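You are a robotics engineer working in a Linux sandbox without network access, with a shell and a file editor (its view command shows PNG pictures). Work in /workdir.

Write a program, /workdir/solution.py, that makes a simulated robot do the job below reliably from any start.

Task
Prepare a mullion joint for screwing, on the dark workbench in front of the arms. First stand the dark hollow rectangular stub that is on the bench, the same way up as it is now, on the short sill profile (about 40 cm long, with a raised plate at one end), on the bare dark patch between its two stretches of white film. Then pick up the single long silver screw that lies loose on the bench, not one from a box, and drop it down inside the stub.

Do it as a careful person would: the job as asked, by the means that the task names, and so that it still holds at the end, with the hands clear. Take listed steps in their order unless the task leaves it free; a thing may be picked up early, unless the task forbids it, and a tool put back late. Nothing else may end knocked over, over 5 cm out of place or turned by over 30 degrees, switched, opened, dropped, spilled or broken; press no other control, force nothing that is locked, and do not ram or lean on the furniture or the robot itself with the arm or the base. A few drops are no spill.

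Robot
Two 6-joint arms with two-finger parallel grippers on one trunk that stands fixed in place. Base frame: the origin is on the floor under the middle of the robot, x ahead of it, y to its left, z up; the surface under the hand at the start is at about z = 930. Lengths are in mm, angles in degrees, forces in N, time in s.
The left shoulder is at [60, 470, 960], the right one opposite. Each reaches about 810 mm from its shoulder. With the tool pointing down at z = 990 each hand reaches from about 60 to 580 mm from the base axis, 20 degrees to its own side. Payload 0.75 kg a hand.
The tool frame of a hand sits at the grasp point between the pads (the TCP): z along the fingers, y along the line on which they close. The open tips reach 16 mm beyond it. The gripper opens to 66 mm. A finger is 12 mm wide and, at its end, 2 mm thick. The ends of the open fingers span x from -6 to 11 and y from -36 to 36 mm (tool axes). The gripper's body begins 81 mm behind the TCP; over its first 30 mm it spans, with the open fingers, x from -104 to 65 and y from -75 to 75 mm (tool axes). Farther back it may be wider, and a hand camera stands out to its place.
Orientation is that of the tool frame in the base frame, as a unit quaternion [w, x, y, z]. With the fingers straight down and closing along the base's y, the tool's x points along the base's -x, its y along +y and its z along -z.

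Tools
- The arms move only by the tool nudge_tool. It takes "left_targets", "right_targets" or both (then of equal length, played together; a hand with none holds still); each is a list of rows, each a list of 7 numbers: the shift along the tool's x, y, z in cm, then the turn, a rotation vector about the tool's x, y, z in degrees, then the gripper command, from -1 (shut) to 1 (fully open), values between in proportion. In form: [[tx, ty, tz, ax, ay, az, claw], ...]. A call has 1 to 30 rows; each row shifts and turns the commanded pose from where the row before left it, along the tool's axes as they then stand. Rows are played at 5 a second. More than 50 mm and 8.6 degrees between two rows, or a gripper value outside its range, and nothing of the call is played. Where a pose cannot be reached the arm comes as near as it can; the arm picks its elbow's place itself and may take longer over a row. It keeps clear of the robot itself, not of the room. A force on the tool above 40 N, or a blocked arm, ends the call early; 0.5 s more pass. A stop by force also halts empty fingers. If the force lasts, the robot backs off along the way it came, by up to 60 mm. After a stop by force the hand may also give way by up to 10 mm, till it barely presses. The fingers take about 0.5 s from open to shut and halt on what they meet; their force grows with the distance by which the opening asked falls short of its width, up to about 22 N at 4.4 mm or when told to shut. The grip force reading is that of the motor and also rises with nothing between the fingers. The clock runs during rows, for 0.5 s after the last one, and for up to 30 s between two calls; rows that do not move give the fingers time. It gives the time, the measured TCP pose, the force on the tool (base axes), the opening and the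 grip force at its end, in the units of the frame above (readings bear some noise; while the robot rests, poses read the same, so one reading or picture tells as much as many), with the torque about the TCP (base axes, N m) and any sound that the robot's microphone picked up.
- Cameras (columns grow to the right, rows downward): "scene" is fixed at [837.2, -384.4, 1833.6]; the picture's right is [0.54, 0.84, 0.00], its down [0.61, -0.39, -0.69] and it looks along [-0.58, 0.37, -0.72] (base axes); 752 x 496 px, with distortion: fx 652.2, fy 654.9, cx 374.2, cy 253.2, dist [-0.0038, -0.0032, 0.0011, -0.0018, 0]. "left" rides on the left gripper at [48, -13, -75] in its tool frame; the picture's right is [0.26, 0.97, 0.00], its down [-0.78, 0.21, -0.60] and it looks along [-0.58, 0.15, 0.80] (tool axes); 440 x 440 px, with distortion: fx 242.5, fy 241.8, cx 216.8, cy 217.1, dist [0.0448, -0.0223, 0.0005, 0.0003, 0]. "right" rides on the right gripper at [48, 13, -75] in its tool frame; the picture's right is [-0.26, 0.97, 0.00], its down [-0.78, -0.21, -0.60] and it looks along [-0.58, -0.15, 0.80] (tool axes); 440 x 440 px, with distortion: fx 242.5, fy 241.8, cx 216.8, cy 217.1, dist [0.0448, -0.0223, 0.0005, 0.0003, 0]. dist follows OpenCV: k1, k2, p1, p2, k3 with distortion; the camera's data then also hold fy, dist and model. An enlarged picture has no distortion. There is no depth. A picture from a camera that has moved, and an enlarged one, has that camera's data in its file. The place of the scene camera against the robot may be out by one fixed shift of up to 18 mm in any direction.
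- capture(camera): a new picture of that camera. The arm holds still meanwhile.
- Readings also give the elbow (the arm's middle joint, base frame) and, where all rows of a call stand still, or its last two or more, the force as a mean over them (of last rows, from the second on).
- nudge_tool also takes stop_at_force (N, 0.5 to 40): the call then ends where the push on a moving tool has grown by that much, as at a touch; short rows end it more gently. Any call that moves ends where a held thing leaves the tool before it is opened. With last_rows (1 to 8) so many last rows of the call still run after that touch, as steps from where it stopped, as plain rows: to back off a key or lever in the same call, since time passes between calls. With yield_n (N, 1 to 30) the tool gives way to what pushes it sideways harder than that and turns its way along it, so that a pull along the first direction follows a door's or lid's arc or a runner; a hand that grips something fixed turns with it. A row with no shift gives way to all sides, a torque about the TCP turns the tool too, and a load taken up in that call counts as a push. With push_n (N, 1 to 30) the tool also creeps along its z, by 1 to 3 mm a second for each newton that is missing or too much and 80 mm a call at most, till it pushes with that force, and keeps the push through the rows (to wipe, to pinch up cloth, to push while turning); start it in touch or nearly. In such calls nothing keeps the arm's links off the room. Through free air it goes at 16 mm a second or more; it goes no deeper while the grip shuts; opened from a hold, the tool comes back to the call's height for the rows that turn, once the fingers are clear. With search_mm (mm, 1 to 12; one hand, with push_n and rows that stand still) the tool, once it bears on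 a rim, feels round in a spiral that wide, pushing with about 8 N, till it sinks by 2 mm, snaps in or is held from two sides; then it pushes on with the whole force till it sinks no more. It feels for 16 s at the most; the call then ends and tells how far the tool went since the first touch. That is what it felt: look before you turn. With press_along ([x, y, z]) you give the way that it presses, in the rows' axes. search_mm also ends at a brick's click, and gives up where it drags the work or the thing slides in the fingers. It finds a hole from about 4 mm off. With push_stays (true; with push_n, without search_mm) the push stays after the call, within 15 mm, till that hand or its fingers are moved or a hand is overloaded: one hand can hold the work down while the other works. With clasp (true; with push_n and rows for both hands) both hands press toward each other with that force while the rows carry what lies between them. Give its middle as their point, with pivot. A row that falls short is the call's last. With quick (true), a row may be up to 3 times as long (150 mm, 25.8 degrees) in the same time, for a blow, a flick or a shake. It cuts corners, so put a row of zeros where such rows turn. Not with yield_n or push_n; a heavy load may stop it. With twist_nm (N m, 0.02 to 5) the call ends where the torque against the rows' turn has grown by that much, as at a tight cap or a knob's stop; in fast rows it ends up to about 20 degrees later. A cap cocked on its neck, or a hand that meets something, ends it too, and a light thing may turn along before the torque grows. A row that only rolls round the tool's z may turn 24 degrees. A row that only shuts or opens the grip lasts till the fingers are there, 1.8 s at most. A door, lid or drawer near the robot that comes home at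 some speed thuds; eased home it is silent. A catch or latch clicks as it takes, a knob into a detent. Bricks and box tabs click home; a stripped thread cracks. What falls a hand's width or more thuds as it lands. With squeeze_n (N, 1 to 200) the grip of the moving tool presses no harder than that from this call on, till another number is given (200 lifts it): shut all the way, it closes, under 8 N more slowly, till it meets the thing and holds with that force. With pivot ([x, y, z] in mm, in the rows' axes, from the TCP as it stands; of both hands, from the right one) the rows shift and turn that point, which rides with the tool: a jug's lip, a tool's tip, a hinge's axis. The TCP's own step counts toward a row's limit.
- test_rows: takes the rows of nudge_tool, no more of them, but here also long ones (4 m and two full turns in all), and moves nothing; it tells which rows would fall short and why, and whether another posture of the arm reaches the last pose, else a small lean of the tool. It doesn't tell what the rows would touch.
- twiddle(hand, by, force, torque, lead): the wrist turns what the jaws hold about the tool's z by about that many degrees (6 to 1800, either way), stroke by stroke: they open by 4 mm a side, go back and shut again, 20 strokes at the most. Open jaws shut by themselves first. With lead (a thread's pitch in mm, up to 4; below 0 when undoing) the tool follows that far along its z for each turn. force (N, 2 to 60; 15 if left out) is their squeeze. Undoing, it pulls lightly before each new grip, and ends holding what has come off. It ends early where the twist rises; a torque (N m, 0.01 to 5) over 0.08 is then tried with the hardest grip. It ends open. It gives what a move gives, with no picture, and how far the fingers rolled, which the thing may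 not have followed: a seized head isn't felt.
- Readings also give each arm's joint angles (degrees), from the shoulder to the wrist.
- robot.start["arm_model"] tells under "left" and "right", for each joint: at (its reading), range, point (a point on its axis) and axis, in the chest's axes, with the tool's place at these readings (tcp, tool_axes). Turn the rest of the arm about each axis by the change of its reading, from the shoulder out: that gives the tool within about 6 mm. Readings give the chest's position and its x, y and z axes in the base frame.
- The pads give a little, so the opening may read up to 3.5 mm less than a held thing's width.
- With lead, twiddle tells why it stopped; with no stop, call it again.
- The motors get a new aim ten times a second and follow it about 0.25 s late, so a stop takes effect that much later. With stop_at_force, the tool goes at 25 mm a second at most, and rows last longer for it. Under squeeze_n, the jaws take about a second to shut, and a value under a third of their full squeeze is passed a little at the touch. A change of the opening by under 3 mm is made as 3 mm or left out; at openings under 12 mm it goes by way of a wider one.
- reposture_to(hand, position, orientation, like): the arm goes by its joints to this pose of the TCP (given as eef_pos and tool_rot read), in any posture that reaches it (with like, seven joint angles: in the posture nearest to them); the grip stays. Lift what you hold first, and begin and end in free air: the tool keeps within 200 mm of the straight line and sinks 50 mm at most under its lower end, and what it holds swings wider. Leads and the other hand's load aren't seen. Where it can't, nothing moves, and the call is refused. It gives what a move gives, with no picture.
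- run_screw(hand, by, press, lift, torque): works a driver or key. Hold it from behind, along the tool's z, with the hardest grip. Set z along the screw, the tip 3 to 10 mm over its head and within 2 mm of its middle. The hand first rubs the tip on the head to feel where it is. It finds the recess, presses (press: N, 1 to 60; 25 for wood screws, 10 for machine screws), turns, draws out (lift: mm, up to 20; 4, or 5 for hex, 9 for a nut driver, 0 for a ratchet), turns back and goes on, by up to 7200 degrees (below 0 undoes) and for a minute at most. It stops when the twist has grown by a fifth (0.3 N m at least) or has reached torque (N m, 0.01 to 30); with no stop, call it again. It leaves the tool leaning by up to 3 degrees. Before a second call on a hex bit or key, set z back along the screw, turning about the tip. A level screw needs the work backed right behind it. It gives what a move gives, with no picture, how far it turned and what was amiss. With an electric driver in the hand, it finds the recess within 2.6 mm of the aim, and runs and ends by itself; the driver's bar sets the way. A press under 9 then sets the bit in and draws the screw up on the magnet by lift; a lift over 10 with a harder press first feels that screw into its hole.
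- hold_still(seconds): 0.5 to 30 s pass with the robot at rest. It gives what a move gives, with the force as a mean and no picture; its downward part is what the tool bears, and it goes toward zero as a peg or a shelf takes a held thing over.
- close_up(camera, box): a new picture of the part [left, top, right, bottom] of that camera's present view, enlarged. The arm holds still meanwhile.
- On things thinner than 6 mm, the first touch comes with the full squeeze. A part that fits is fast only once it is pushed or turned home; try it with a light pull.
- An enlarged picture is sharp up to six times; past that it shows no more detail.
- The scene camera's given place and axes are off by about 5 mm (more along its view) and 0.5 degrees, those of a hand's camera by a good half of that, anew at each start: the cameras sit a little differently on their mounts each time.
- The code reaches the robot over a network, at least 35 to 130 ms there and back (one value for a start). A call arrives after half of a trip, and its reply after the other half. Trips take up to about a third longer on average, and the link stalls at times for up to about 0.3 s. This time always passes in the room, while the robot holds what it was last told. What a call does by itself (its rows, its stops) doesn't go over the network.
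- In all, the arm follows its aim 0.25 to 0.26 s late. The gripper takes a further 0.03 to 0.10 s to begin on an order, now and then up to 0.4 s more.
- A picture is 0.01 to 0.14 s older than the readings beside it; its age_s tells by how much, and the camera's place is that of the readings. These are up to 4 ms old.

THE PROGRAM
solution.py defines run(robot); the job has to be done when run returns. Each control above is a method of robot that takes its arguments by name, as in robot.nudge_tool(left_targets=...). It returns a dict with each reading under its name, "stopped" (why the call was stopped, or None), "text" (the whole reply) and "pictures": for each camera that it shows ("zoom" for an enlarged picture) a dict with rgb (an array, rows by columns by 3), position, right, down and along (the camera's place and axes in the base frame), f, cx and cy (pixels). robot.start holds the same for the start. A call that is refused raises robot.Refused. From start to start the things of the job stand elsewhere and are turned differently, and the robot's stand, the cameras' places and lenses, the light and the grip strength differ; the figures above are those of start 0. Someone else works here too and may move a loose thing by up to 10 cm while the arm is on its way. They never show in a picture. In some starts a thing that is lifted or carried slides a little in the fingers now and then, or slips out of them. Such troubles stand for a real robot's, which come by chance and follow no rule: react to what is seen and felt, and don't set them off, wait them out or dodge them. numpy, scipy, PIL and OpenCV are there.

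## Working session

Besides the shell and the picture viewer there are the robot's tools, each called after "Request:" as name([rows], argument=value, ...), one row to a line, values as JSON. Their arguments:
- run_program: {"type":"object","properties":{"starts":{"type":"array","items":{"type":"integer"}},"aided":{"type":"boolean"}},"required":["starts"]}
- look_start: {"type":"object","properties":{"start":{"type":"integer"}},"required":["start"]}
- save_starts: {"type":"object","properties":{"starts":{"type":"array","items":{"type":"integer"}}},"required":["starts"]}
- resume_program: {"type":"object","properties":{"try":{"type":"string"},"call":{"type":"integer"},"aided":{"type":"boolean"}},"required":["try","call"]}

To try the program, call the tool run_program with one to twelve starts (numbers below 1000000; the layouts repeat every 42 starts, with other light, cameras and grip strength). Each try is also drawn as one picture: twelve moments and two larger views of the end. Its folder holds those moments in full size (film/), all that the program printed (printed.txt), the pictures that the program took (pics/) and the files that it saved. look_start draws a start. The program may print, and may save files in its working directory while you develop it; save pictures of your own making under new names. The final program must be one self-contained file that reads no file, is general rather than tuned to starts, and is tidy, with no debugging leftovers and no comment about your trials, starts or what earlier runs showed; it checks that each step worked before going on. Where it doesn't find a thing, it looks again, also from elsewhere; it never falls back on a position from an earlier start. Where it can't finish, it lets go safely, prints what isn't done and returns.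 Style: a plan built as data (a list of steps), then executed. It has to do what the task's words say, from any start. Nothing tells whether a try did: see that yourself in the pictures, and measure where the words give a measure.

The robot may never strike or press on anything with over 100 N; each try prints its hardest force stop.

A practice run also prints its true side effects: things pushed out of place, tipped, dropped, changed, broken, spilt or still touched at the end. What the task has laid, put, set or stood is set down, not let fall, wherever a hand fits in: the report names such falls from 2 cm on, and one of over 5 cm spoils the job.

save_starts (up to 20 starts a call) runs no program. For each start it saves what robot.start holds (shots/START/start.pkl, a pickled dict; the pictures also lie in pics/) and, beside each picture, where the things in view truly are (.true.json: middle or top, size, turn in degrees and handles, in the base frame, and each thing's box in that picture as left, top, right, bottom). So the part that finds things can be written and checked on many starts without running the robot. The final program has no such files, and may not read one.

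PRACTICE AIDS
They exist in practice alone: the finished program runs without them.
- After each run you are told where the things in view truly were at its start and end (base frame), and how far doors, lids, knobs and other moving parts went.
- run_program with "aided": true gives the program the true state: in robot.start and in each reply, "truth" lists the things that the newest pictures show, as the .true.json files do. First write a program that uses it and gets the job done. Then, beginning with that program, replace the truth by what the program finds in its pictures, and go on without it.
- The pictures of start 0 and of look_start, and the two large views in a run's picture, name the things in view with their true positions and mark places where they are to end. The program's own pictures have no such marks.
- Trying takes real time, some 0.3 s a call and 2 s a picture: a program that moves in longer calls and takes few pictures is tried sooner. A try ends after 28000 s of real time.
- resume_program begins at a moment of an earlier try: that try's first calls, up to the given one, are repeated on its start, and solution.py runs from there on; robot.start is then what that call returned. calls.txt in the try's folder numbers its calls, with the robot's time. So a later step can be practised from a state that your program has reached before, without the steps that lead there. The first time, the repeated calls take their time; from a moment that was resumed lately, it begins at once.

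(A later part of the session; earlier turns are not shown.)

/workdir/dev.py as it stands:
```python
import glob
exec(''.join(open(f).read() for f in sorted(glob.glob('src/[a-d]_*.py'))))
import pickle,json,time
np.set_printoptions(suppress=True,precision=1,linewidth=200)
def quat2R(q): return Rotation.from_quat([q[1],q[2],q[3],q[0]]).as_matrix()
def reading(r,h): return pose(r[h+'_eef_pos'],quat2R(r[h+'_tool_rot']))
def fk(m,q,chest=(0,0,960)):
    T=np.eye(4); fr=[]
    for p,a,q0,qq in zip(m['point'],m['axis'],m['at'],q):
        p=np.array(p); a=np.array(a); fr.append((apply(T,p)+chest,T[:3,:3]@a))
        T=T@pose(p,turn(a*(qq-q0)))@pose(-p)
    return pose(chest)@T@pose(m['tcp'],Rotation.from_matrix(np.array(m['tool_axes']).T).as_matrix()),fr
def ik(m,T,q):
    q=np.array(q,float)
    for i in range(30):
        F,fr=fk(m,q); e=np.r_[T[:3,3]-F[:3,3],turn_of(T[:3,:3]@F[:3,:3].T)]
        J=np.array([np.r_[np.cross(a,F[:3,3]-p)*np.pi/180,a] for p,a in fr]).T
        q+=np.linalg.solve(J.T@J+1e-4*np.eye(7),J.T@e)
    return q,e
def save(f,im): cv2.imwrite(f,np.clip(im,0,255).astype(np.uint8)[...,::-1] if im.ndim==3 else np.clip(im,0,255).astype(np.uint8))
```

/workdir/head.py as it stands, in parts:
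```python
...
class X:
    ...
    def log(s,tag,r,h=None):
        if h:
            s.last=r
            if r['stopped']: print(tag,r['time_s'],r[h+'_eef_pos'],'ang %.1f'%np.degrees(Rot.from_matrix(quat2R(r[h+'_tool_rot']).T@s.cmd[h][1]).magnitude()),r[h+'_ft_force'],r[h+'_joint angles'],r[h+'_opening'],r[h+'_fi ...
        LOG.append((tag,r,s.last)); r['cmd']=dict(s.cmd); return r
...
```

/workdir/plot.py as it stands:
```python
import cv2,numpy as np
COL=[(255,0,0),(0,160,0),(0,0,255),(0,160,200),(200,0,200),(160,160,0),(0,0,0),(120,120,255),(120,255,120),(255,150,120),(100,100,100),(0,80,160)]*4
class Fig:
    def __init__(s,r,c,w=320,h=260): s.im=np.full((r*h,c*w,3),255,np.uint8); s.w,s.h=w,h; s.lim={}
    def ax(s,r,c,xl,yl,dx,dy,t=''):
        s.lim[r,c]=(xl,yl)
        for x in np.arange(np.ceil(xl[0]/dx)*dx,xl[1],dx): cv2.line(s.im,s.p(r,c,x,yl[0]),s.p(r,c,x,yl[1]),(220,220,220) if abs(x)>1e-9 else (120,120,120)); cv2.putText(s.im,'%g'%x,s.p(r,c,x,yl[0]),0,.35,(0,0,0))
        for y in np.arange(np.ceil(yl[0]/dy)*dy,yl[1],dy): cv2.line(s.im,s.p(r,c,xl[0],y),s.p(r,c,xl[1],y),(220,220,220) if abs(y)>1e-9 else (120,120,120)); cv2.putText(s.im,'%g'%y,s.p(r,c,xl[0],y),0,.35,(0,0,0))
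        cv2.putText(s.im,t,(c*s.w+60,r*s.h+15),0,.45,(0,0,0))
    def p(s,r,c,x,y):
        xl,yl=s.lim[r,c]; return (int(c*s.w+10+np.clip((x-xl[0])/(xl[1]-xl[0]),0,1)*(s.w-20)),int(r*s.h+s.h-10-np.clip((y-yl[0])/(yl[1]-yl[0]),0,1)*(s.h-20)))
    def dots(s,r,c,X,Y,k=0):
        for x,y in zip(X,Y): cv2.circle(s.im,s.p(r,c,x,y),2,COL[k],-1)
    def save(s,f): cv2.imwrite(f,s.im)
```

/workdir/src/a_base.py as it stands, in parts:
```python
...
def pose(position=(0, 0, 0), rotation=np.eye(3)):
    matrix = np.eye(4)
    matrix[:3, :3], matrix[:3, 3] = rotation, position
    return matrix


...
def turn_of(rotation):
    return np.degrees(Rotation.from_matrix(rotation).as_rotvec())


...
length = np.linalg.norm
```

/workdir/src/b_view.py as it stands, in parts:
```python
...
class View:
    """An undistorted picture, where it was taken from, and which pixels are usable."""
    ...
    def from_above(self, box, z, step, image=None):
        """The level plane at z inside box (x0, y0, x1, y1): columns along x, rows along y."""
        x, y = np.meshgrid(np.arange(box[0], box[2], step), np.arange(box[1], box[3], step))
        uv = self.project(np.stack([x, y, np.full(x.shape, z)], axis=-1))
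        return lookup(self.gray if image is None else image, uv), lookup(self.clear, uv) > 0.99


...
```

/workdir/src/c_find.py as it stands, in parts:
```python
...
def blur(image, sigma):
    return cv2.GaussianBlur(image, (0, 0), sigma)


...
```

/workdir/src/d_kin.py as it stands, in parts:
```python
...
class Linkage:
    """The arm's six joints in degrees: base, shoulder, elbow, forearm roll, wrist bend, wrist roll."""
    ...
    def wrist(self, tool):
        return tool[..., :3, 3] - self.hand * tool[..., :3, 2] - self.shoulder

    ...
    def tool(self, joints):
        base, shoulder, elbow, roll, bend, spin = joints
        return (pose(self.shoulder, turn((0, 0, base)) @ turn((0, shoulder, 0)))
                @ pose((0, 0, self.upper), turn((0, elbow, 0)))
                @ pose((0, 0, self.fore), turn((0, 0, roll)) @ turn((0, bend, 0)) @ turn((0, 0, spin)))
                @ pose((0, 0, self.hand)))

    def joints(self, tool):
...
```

Request:
run_program(starts=[1,2,3,4], aided=true)

```text
start 1: the program ran to its end; ended at 88 s after 76 calls; force stops 0; side effects: none; picture: runs/010_start1/film.png
truly, at the start (base frame, mm): grey mullion stub middle [392.0, 305.0, 955.0], turned 10.0 degrees; sill profile top top [550.0, 240.0, 975.0], turned 180.0 degrees; long screw middle [414.0, 65.0, 934.0], turned 79.0 degrees; grey mullion stub bore top [388.0, 304.0, 930.0], turned 10.0 degrees; sill end channel middle [548.0, 354.0, 959.0], slid to 9.0 (shut 0.0, open 20.0); black-topped battery middle [575.0, -473.0, 953.0], turned -95.0 degrees; scrap tin middle [560.0, -330.0, 960.0], turned -180.0 degrees; aluminium scrap middle [560.0, -349.0, 939.0], turned -90.0 degrees; aluminium scrap middle [560.0, -330.0, 939.0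], turned -90.0 degrees; short sill profile middle [550.0, 150.0, 952.0], turned 180.0 degrees; second connector screw middle [630.0, 500.0, 959.0], turned to 1800.0 degrees (shut 0.0, open 1800.0); second connector far cheek middle [630.0, 481.0, 947.0], slid to 3.2 (shut 0.0, open 3.0); mullion connector middle [630.0, 500.0, 945.0], turned 180.0 degrees; second connector near cheek middle [630.0, 519.0, 947.0], slid to 3.2 (shut 0.0, open 3.0); battery charger plug middle [690.0, -637.0, 1060.0], turned -180.0 degrees; grey air screwdriver direction switch middle [560.0, -190.0, 953.0], slid to 0.0 (shut 0.0, open 12.0)
truly, at the end (base frame, mm): grey mullion stub middle [392.0, 305.0, 955.0], turned 10.0 degrees; sill profile top top [550.0, 240.0, 975.0], turned 180.0 degrees; long screw middle [414.0, 65.0, 934.0], turned 79.0 degrees; grey mullion stub bore top [388.0, 304.0, 930.0], turned 10.0 degrees; grey air screwdriver spindle middle [585.0, -69.0, 951.0], turned to 0.0 degrees (shut 0.0, open 360.0); short sill profile middle [550.0, 150.0, 952.0], turned 180.0 degrees; grey air screwdriver trigger middle [624.0, -156.0, 950.0], slid to -0.0 (shut 0.0, open 6.0); grey air screwdriver middle [673.0, -159.0, 947.0], turned 90.0 degrees; grey air screwdriver direction switch middle [560.0, -190.0, 953.0], slid to 0.0 (shut 0.0, open 12.0); scrap tin middle [560.0, -330.0, 960.0], turned -180.0 degrees; aluminium scrap middle [560.0, -330.0, 939.0], turned -90.0 degrees; black-topped battery middle [575.0, -473.0, 953.0], turned -95.0 degrees; aluminium scrap middle [560.0, -349.0, 939.0], turned -90.0 degrees; spray bottle middle [905.0, -40.0, 1065.0], turned -80.0 degrees; spray bottle trigger middle [899.0, -4.0, 1155.0], turned to -0.0 degrees (shut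 0.0, open 20.0); sill end channel middle [548.0, 354.0, 959.0], slid to 9.0 (shut 0.0, open 20.0)
truly, parts that move: sill end channel slides from 0 (shut) to 20 (open) mm: 9 at the start, 9 to 9 on the way, 9 at the end; second connector screw turns from 0 (shut) to 1800 (open) degrees: 1800 at the start, 1800 to 1800 on the way, 1800 at the end; second connector far cheek slides from 0 (shut) to 3 (open) mm: 3.2 at the start, 3.2 to 3.2 on the way, 3.2 at the end; second connector near cheek slides from 0 (shut) to 3 (open) mm: 3.2 at the start, 3.2 to 3.2 on the way, 3.2 at the end; grey air screwdriver direction switch slides from 0 (shut) to 12 (open) mm: 0 at the start, 0 to 0 on the way, 0 at the end; grey air screwdriver spindle turns from 0 (shut) to 360 (open) degrees: 0 at the start, 0 to 0 on the way, 0 at the end; grey air screwdriver trigger slides from 0 (shut) to 6 (open) mm: -0 at the start, -0 to -0 on the way, -0 at the end; spray bottle trigger turns from 0 (shut) to 20 (open) degrees: -0 at the start, -0 to -0 on the way, -0 at the end

start 2: the program ran to its end; ended at 89 s after 76 calls; force stops 0; side effects: none; picture: runs/010_start2/film.png
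truly, at the start (base frame, mm): grey mullion stub middle [306.0, 92.0, 955.0], turned -41.0 degrees; sill profile top top [550.0, 40.0, 975.0], turned 180.0 degrees; long screw middle [394.0, -137.0, 934.0], turned 20.0 degrees; grey mullion stub bore top [303.0, 94.0, 930.0], turned -41.0 degrees; front sill screw middle [550.0, -150.0, 964.0], turned 180.0 degrees; sill end channel middle [548.0, 153.0, 959.0], slid to 9.0 (shut 0.0, open 20.0); short sill profile middle [550.0, -50.0, 952.0], turned 180.0 degrees; grey air screwdriver spindle middle [585.0, -269.0, 951.0], turned to 0.0 degrees (shut 0.0, open 360.0)
truly, at the end (base frame, mm): grey mullion stub middle [306.0, 92.0, 955.0], turned -41.0 degrees; sill profile top top [550.0, 40.0, 975.0], turned 180.0 degrees; long screw middle [394.0, -137.0, 934.0], turned 20.0 degrees; grey mullion stub bore top [303.0, 94.0, 930.0], turned -41.0 degrees; short sill profile middle [550.0, -50.0, 952.0], turned 180.0 degrees; front sill screw middle [550.0, -150.0, 964.0], turned 180.0 degrees; sill end channel middle [548.0, 153.0, 959.0], slid to 9.0 (shut 0.0, open 20.0); second connector far cheek middle [630.0, 281.0, 947.0], slid to 3.2 (shut 0.0, open 3.0); scrap tin middle [560.0, -530.0, 960.0], turned 180.0 degrees; grey air screwdriver direction switch middle [560.0, -390.0, 953.0], slid to 0.0 (shut 0.0, open 12.0); second connector screw middle [630.0, 300.0, 959.0], turned to 1800.0 degrees (shut 0.0, open 1800.0); mullion connector middle [630.0, 300.0, 945.0], turned 180.0 degrees; second connector near cheek middle [630.0, 318.0, 947.0], slid to 3.2 (shut 0.0, open 3.0); grey air screwdriver trigger middle [624.0, -357.0, 950.0], slid to -0.0 (shut 0.0, open 6.0); grey air screwdriver middle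 [673.0, -359.0, 947.0], turned 90.0 degrees; tape measure middle [910.0, -90.0, 963.0], turned -100.0 degrees
truly, parts that move: sill end channel slides from 0 (shut) to 20 (open) mm: 9 at the start, 9 to 9 on the way, 9 at the end; grey air screwdriver spindle turns from 0 (shut) to 360 (open) degrees: 0 at the start, 0 to 0 on the way, 0 at the end; grey air screwdriver trigger slides from 0 (shut) to 6 (open) mm: -0 at the start, -0 to -0 on the way, -0 at the end; second connector screw turns from 0 (shut) to 1800 (open) degrees: 1800 at the start, 1800 to 1800 on the way, 1800 at the end; second connector far cheek slides from 0 (shut) to 3 (open) mm: 3.2 at the start, 3.2 to 3.2 on the way, 3.2 at the end; second connector near cheek slides from 0 (shut) to 3 (open) mm: 3.2 at the start, 3.2 to 3.2 on the way, 3.2 at the end; grey air screwdriver direction switch slides from 0 (shut) to 12 (open) mm: 0 at the start, 0 to 0 on the way, 0 at the end

start 3: the program ran to its end; ended at 89 s after 76 calls; force stops 0; side effects: none; picture: runs/010_start3/film.png
truly, at the start (base frame, mm): grey mullion stub middle [406.0, 83.0, 955.0], turned 70.0 degrees; sill profile top top [600.0, 190.0, 975.0], turned 180.0 degrees; long screw middle [490.0, 0.0, 934.0], turned 25.0 degrees; grey mullion stub bore top [405.0, 79.0, 930.0], turned 70.0 degrees; scrap tin middle [610.0, -380.0, 960.0], turned -180.0 degrees; black-topped battery middle [625.0, -523.0, 953.0], turned -95.0 degrees; aluminium scrap middle [610.0, -380.0, 939.0], turned -90.0 degrees; aluminium scrap middle [610.0, -361.0, 939.0], turned -90.0 degrees; short sill profile middle [600.0, 100.0, 952.0], turned 180.0 degrees; front sill screw middle [600.0, 0.0, 964.0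], turned 180.0 degrees; grey air screwdriver direction switch middle [610.0, -240.0, 953.0], slid to 0.0 (shut 0.0, open 12.0); sill end channel middle [598.0, 304.0, 959.0], slid to 9.0 (shut 0.0, open 20.0); rear sill screw middle [600.0, -60.0, 964.0], turned 180.0 degrees
truly, at the end (base frame, mm): grey mullion stub middle [406.0, 83.0, 955.0], turned 70.0 degrees; sill profile top top [600.0, 190.0, 975.0], turned 180.0 degrees; long screw middle [490.0, 0.0, 934.0], turned 25.0 degrees; grey mullion stub bore top [405.0, 79.0, 930.0], turned 70.0 degrees; front sill screw middle [600.0, 0.0, 964.0], turned 180.0 degrees; rear sill screw middle [600.0, -60.0, 964.0], turned 180.0 degrees; short sill profile middle [600.0, 100.0, 952.0], turned 180.0 degrees; grey air screwdriver spindle middle [635.0, -119.0, 951.0], turned to 0.0 degrees (shut 0.0, open 360.0); grey air screwdriver direction switch middle [610.0, -240.0, 953.0], slid to 0.0 (shut 0.0, open 12.0); grey air screwdriver trigger middle [674.0, -206.0, 950.0], slid to -0.0 (shut 0.0, open 6.0); grey air screwdriver middle [723.0, -209.0, 947.0], turned 90.0 degrees; sill end channel middle [598.0, 304.0, 959.0], slid to 9.0 (shut 0.0, open 20.0); aluminium scrap middle [610.0, -361.0, 939.0], turned -90.0 degrees; scrap tin middle [610.0, -380.0, 960.0], turned -180.0 degrees; aluminium scrap middle [610.0, -380.0, 939.0], turned -90.0 degrees; black-topped battery middle [625.0, -523.0, 953.0], turned -95.0 degrees
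truly, parts that move: grey air screwdriver direction switch slides from 0 (shut) to 12 (open) mm: 0 at the start, 0 to 0 on the way, 0 at the end; sill end channel slides from 0 (shut) to 20 (open) mm: 9 at the start, 9 to 9 on the way, 9 at the end; second connector far cheek slides from 0 (shut) to 3 (open) mm: 3.2 at the start, 3.2 to 3.2 on the way, 3.2 at the end; grey air screwdriver spindle turns from 0 (shut) to 360 (open) degrees: 0 at the start, 0 to 0 on the way, 0 at the end; second connector near cheek slides from 0 (shut) to 3 (open) mm: 3.2 at the start, 3.2 to 3.2 on the way, 3.2 at the end; grey air screwdriver trigger slides from 0 (shut) to 6 (open) mm: -0 at the start, -0 to -0 on the way, -0 at the end

start 4: the program ran to its end; ended at 93 s after 76 calls; force stops 0; side effects: none; picture: runs/010_start4/film.png
truly, at the start (base frame, mm): grey mullion stub middle [352.0, -36.0, 955.0], turned -42.0 degrees; sill profile top top [550.0, 40.0, 975.0], turned 180.0 degrees; long screw middle [432.0, -136.0, 934.0], turned -57.0 degrees; grey mullion stub bore top [349.0, -33.0, 930.0], turned -42.0 degrees; front sill screw middle [550.0, -150.0, 964.0], turned 180.0 degrees; rear sill screw middle [550.0, -210.0, 964.0], turned 180.0 degrees; sill end channel middle [548.0, 153.0, 959.0], slid to 9.0 (shut 0.0, open 20.0); short sill profile middle [550.0, -50.0, 952.0], turned 180.0 degrees; grey air screwdriver spindle middle [585.0, -269.0, 951.0], turned to 0.0 degrees (shut 0.0, open 360.0); grey air screwdriver direction switch middle [560.0, -390.0, 953.0], slid to 0.0 (shut 0.0, open 12.0); grey air screwdriver middle [673.0, -359.0, 947.0], turned 90.0 degrees; grey air screwdriver trigger middle [624.0, -357.0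, 950.0], slid to -0.0 (shut 0.0, open 6.0); second connector far cheek middle [630.0, 281.0, 947.0], slid to 3.2 (shut 0.0, open 3.0); second connector screw middle [630.0, 300.0, 959.0], turned to 1800.0 degrees (shut 0.0, open 1800.0)
truly, at the end (base frame, mm): grey mullion stub middle [352.0, -36.0, 955.0], turned -42.0 degrees; sill profile top top [550.0, 40.0, 975.0], turned 180.0 degrees; long screw middle [432.0, -136.0, 934.0], turned -57.0 degrees; grey mullion stub bore top [349.0, -33.0, 930.0], turned -42.0 degrees; short sill profile middle [550.0, -50.0, 952.0], turned 180.0 degrees; front sill screw middle [550.0, -150.0, 964.0], turned 180.0 degrees; sill end channel middle [548.0, 153.0, 959.0], slid to 9.0 (shut 0.0, open 20.0); rear sill screw middle [550.0, -210.0, 964.0], turned 180.0 degrees; grey air screwdriver spindle middle [585.0, -269.0, 951.0], turned to 0.0 degrees (shut 0.0, open 360.0); second connector far cheek middle [630.0, 281.0, 947.0], slid to 3.2 (shut 0.0, open 3.0); scrap tin middle [560.0, -530.0, 960.0], turned 180.0 degrees; grey air screwdriver direction switch middle [560.0, -390.0, 953.0], slid to 0.0 (shut 0.0, open 12.0); second connector screw middle [630.0, 300.0, 959.0], turned to 1800.0 degrees (shut 0.0, open 1800.0); aluminium scrap middle [560.0, -530.0, 939.0], turned -90.0 degrees; mullion connector middle [630.0, 300.0, 945.0], turned 180.0 degrees; aluminium scrap middle [560.0, -549.0, 939.0], turned -90.0 degrees
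truly, parts that move: sill end channel slides from 0 (shut) to 20 (open) mm: 9 at the start, 9 to 9 on the way, 9 at the end; grey air screwdriver spindle turns from 0 (shut) to 360 (open) degrees: 0 at the start, 0 to 0 on the way, 0 at the end; grey air screwdriver direction switch slides from 0 (shut) to 12 (open) mm: 0 at the start, 0 to 0 on the way, 0 at the end; grey air screwdriver trigger slides from 0 (shut) to 6 (open) mm: -0 at the start, -0 to -0 on the way, -0 at the end; second connector far cheek slides from 0 (shut) to 3 (open) mm: 3.2 at the start, 3.2 to 3.2 on the way, 3.2 at the end; second connector screw turns from 0 (shut) to 1800 (open) degrees: 1800 at the start, 1800 to 1800 on the way, 1800 at the end; second connector near cheek slides from 0 (shut) to 3 (open) mm: 3.2 at the start, 3.2 to 3.2 on the way, 3.2 at the end
```

```bash
cd /workdir; sed -i "s#for f in .*#for f in sorted(glob.glob('runs/010_*')):#" t9.py; python t9.py
```

```text
runs/010_start1 left [ 0.   0.1  0.1  8.7  0.1 18. ]
runs/010_start2 left [ 0.   0.   0.1  8.6  0.1 17.9]
runs/010_start3 left [ 0.   0.1  0.1  8.7  0.1 18.1]
runs/010_start4 left [ 0.   0.   0.1  8.   0.1 17.2]
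```

View /workdir/v/lag.png

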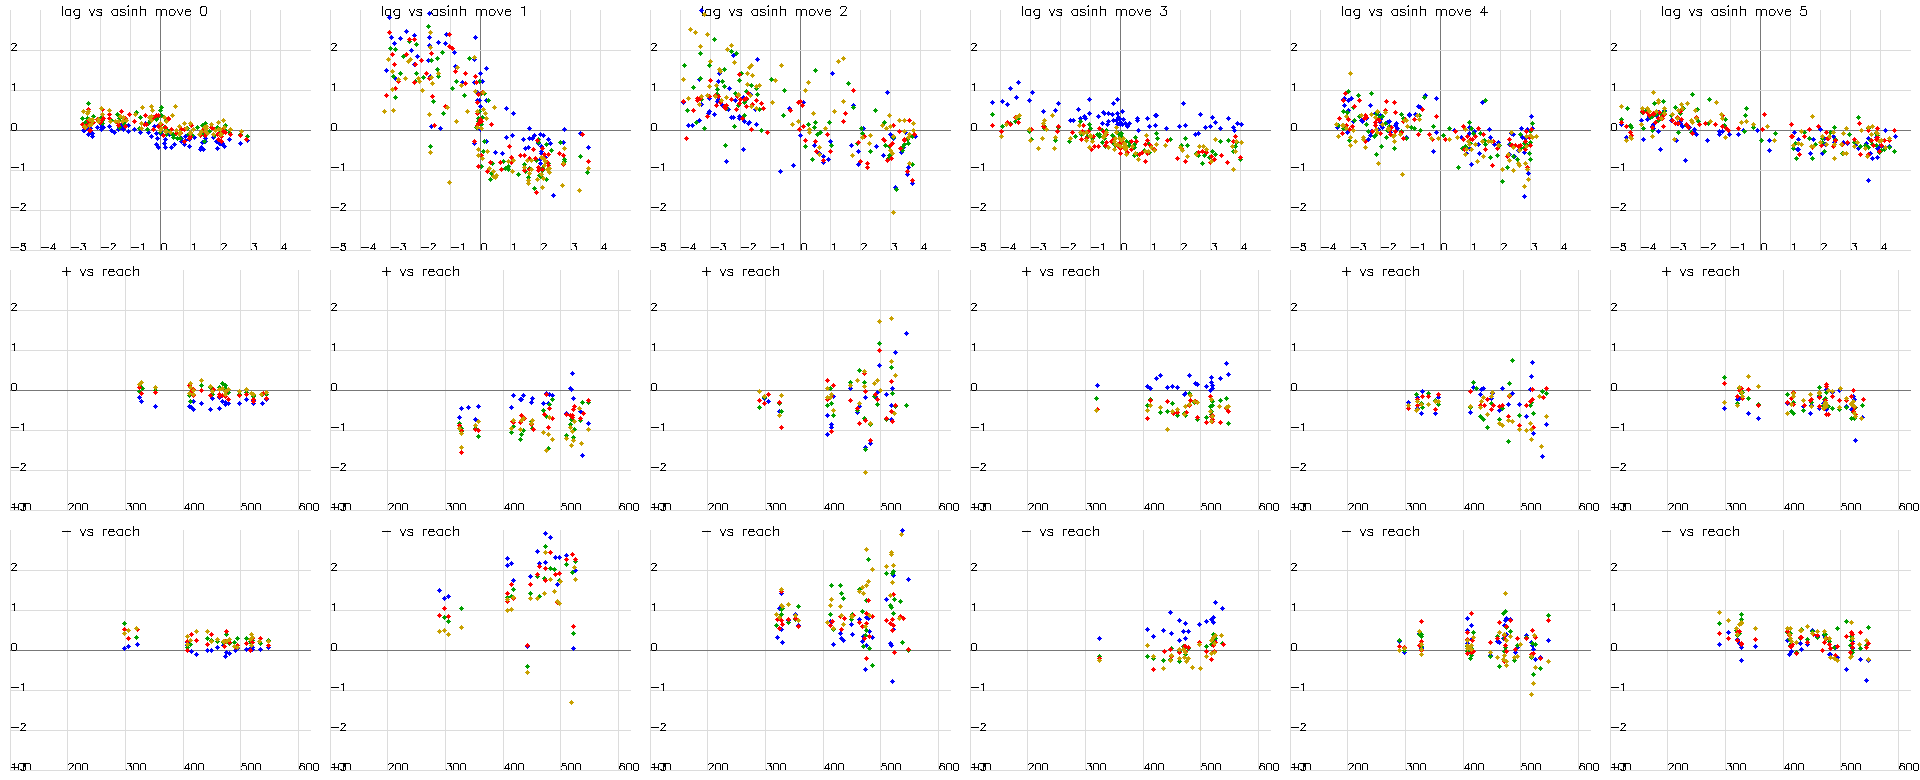

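```bash
cd /workdir; cat > t10.py <<'E'
from dev import *
import glob
np.set_printoptions(precision=2)
for mode in ('none','fixed','bias','bias+band'):
  E=[]
  for f in sorted(glob.glob('runs/010_*')):
    L=pickle.load(open(f+'/log.pkl','rb')); s=L[0][1]; h='left'
    K=Linkage(s['arm_model'][h],s['chest position']); pq=None; bias=np.zeros(6); band=1.0; prev=np.zeros(6)
    P=np.diag([.3,.5,.5,.4,.3,.3])**2; Pb=np.array([[.25,0],[0,.06]]); xb=np.array([0,1.]); 
    for t,r,l in L:
        if not t.startswith('go '+h): continue
        c=pose(*r['cmd'][h]); qa=K.joints(c); q=K.joints(reading(r,h))
        if pq is not None:
            reach=np.hypot(*K.wrist(c)[:2])
            half=np.array([.15,.0028*reach,.55,.2,.25,.27])*np.array([1,xb[1],1,1,1,1]); mid=np.array([0,.0011*reach,.25,0,0,0])+bias
            pred=np.clip(pq,qa+mid-half,qa+mid+half) if mode!='none' else qa
            T=K.tool(pred); e=reading(r,h)[:3,3]-T[:3,3]; a=np.radians(qa[0])
            E.append([e[0]*np.cos(a)+e[1]*np.sin(a),-e[0]*np.sin(a)+e[1]*np.cos(a),e[2],*turn_of(reading(r,h)[:3,:3]@T[:3,:3].T),np.abs(qa-pa).max()])
            moved=np.abs(q-pq)>0.3
            if 'bias' in mode:
                bias+=0.3*(q-pred)*moved
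            if 'band' in mode and moved[1]: xb[1]+=0.2*(q-pred)[1]*np.sign(pq-q)[1]/half[1]
        pq=q; pa=qa
  E=np.array(E); print(mode,'rms',np.sqrt((E**2).mean(0))[:6],'p95',np.percentile(np.abs(E),95,axis=0)[:6],'max',np.abs(E).max(0)[:3])
print(E[:70])
E
python t10.py | head -50
```

```text
none rms [ 3.29  1.42 10.21  0.76  0.8   0.32] p95 [ 5.61  2.55 22.87  1.52  1.55  0.58] max [ 7.68  3.75 30.16]
fixed rms [1.25 0.82 4.04 0.44 0.34 0.17] p95 [2.44 1.61 8.06 0.77 0.6  0.34] max [ 5.61  2.61 18.19]
bias rms [1.2  0.81 4.   0.34 0.34 0.17] p95 [2.33 1.48 8.26 0.72 0.65 0.33] max [ 5.38  2.38 22.47]
bias+band rms [ 2.41  0.81 10.57  0.72  0.73  0.17] p95 [ 3.54  1.48 16.3   1.05  1.16  0.33] max [20.94  2.38 96.73]
[[  0.9   -1.25  -0.46   0.06  -0.11   0.06   4.15]
 [  1.84  -0.12  -0.54   0.01  -0.13   0.03   6.42]
 [  0.06  -0.7   -0.15   0.24  -0.03   0.13  22.17]
 [  0.51  -0.74  -0.87   0.07   0.14  -0.19  18.01]
 [ -0.91   0.56  -0.23  -0.02  -0.22  -0.2   19.15]
 [  1.42   1.27   1.36   0.08  -0.32  -0.01  22.05]
 [  0.38  -0.21  -0.13  -0.11  -0.13   0.04   2.15]
 [  0.56  -0.51  -0.11  -0.02  -0.16  -0.25   1.89]
 [  1.15  -0.7    0.28   0.1    0.21  -0.25   4.87]
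 [ -0.26  -0.34  -0.05   0.08   0.06  -0.05   9.8 ]
 [ -0.86   0.39  -0.79   0.13  -0.    -0.15  14.9 ]
 [  0.15   0.7    0.78   0.1   -0.34  -0.06  25.08]
 [ -0.62   0.47   0.24   0.05   0.15   0.27   7.49]
 [ -0.26  -1.85  -0.02  -0.37  -0.12  -0.03   6.54]
 [  0.03   1.    -0.89   0.15  -0.24   0.18  13.76]
 [ -2.27  -0.43  -1.22   0.11   0.     0.33   8.96]
 [  1.18  -1.51  -2.68   0.19   0.49  -0.07  23.79]
 [  1.3   -0.29  -1.49   0.44  -0.03  -0.2   10.17]
 [ -0.13  -0.61   0.29  -0.27  -0.01  -0.18  11.96]
 [  0.42   1.51  -0.95   0.3    0.2    0.09  10.92]
 [  0.56   0.05   1.42  -0.37  -0.28   0.07  12.96]
 [  0.63  -1.37   0.48   0.22   0.03  -0.05   4.64]
 [ -0.63  -0.45  -0.1    0.15   0.21  -0.24   1.69]
 [ -0.29  -0.49  -0.3   -0.    -0.02   0.16   1.96]
 [  0.13  -0.    -1.11   0.04   0.12  -0.08  13.27]
 [  0.35   1.08  -0.37   0.09  -0.    -0.26  12.86]
 [  0.27  -0.63   0.68   0.01   0.05  -0.04  19.99]
 [  0.25   0.94   0.29  -0.25  -0.08   0.43   1.85]
 [ -0.76  -1.19   2.5   -0.11  -0.11  -0.02   4.82]
 [ -0.08  -0.37   0.4   -0.05   0.05   0.01   4.82]
 [  0.25   0.26  -1.81   0.37   0.03   0.09   5.66]
 [  0.17  -0.7   -0.25   0.04   0.05  -0.19  29.3 ]
 [  0.47   0.39  -0.43   0.17   0.17  -0.14  26.21]
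 [ -0.15   0.95  -1.06   0.09   0.28  -0.28  21.74]
 [  0.68   0.19  -0.82   0.04  -0.14  -0.2    5.02]
 [  0.6    0.33  -2.28   0.08  -0.02  -0.04  20.13]
 [ -0.2   -0.55  -0.53  -0.07  -0.03   0.1   15.15]
 [  0.4    0.22  -1.22   0.19  -0.06   0.38   9.99]
 [  1.3   -1.23   0.2   -0.1    0.15  -0.24  14.14]
 [ -0.98   0.06   2.49  -0.15   0.08   0.15   1.93]
 [  0.93  -0.38   6.58  -0.71  -0.67  -0.18  13.94]
 [ -1.99  -0.32  -0.39   0.23  -0.17  -0.12  10.58]
 [ -1.25  -0.11   3.27  -0.21  -0.47   0.12  24.85]
 [ -0.44   1.12  -1.72   0.21   0.43  -0.04  16.43]
 [  0.11   1.21  -2.43   0.02   0.26   0.02   6.32]
 [ -1.64   0.77   0.81   0.23  -0.1    0.26   4.4 ]
```

```bash
cd /workdir; cat > t11.py <<'E'
from dev import *
import glob
ims=[]
def rough(view,P):
    pixel=view.focal[0]/length(view.pose[:3,3]-P)
    g=np.log(view.gray+15)
    s=max(1.0,1.5*pixel)
    return blur(np.abs(blur(g,max(0.3,0.3*pixel))-blur(g,s)),max(0.5,0.8*pixel)),pixel
for f in ['runs/006_start4']+sorted(glob.glob('runs/007_*')):
    L=pickle.load(open(f+'/log.pkl','rb')); tr={x['name']:x for x in L[0][1]['truth']}; c=np.array(tr['long screw']['centre'])
    row=[]; row2=[]
    ps=[L[0][1]['pictures']['scene']]+[list(r['pictures'].values())[0] for t,r,m in L if 'screw' in t and 'left' not in t]
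    print([round(p['f']) for p in ps], np.array(ps[1]['along'])-ps[2]['along'],ps[2]['cx'],ps[2]['cy'],ps[1].keys())
    for p in [ps[i] for i in (0,1,2,5,6,7)]:
        v=View(p); box=(c[0]-80,c[1]-80,c[0]+80,c[1]+80)
        r,px=rough(v,c); a,cl=v.from_above(box,933.5,1.0,r); g,_=v.from_above(box,933.5,1.0)
        row+= [g*1.5,a*255/0.12]
    ims.append(np.hstack(row))
save('v/rough.png',np.vstack(ims))
E
python t11.py
```

```text
[514, 242, 537, 242, 537, 242, 537, 1605] [-0. -0.  0.] 215.2 475.2 dict_keys(['position', 'right', 'down', 'along', 'f', 'cx', 'cy', 'fy', 'dist', 'model', 'age_s', 'rgb'])
[624, 242, 537, 242, 537, 242, 537, 1946] [-0.  0.  0.] 228.2 475.2 dict_keys(['position', 'right', 'down', 'along', 'f', 'cx', 'cy', 'fy', 'dist', 'model', 'age_s', 'rgb'])
[664, 242, 537, 242, 537, 242, 537, 2069] [0. 0. 0.] 219.7 460.0 dict_keys(['position', 'right', 'down', 'along', 'f', 'cx', 'cy', 'fy', 'dist', 'model', 'age_s', 'rgb'])
[635, 242, 537, 242, 537, 242, 537, 1981] [0. 0. 0.] 226.0 470.9 dict_keys(['position', 'right', 'down', 'along', 'f', 'cx', 'cy', 'fy', 'dist', 'model', 'age_s', 'rgb'])
[531, 242, 538, 242, 537, 242, 537, 1658] [0. 0. 0.] 232.6 475.3 dict_keys(['position', 'right', 'down', 'along', 'f', 'cx', 'cy', 'fy', 'dist', 'model', 'age_s', 'rgb'])
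[664, 242, 537, 242, 537, 242, 537, 2072] [0. 0. 0.] 228.2 475.2 dict_keys(['position', 'right', 'down', 'along', 'f', 'cx', 'cy', 'fy', 'dist', 'model', 'age_s', 'rgb'])
```

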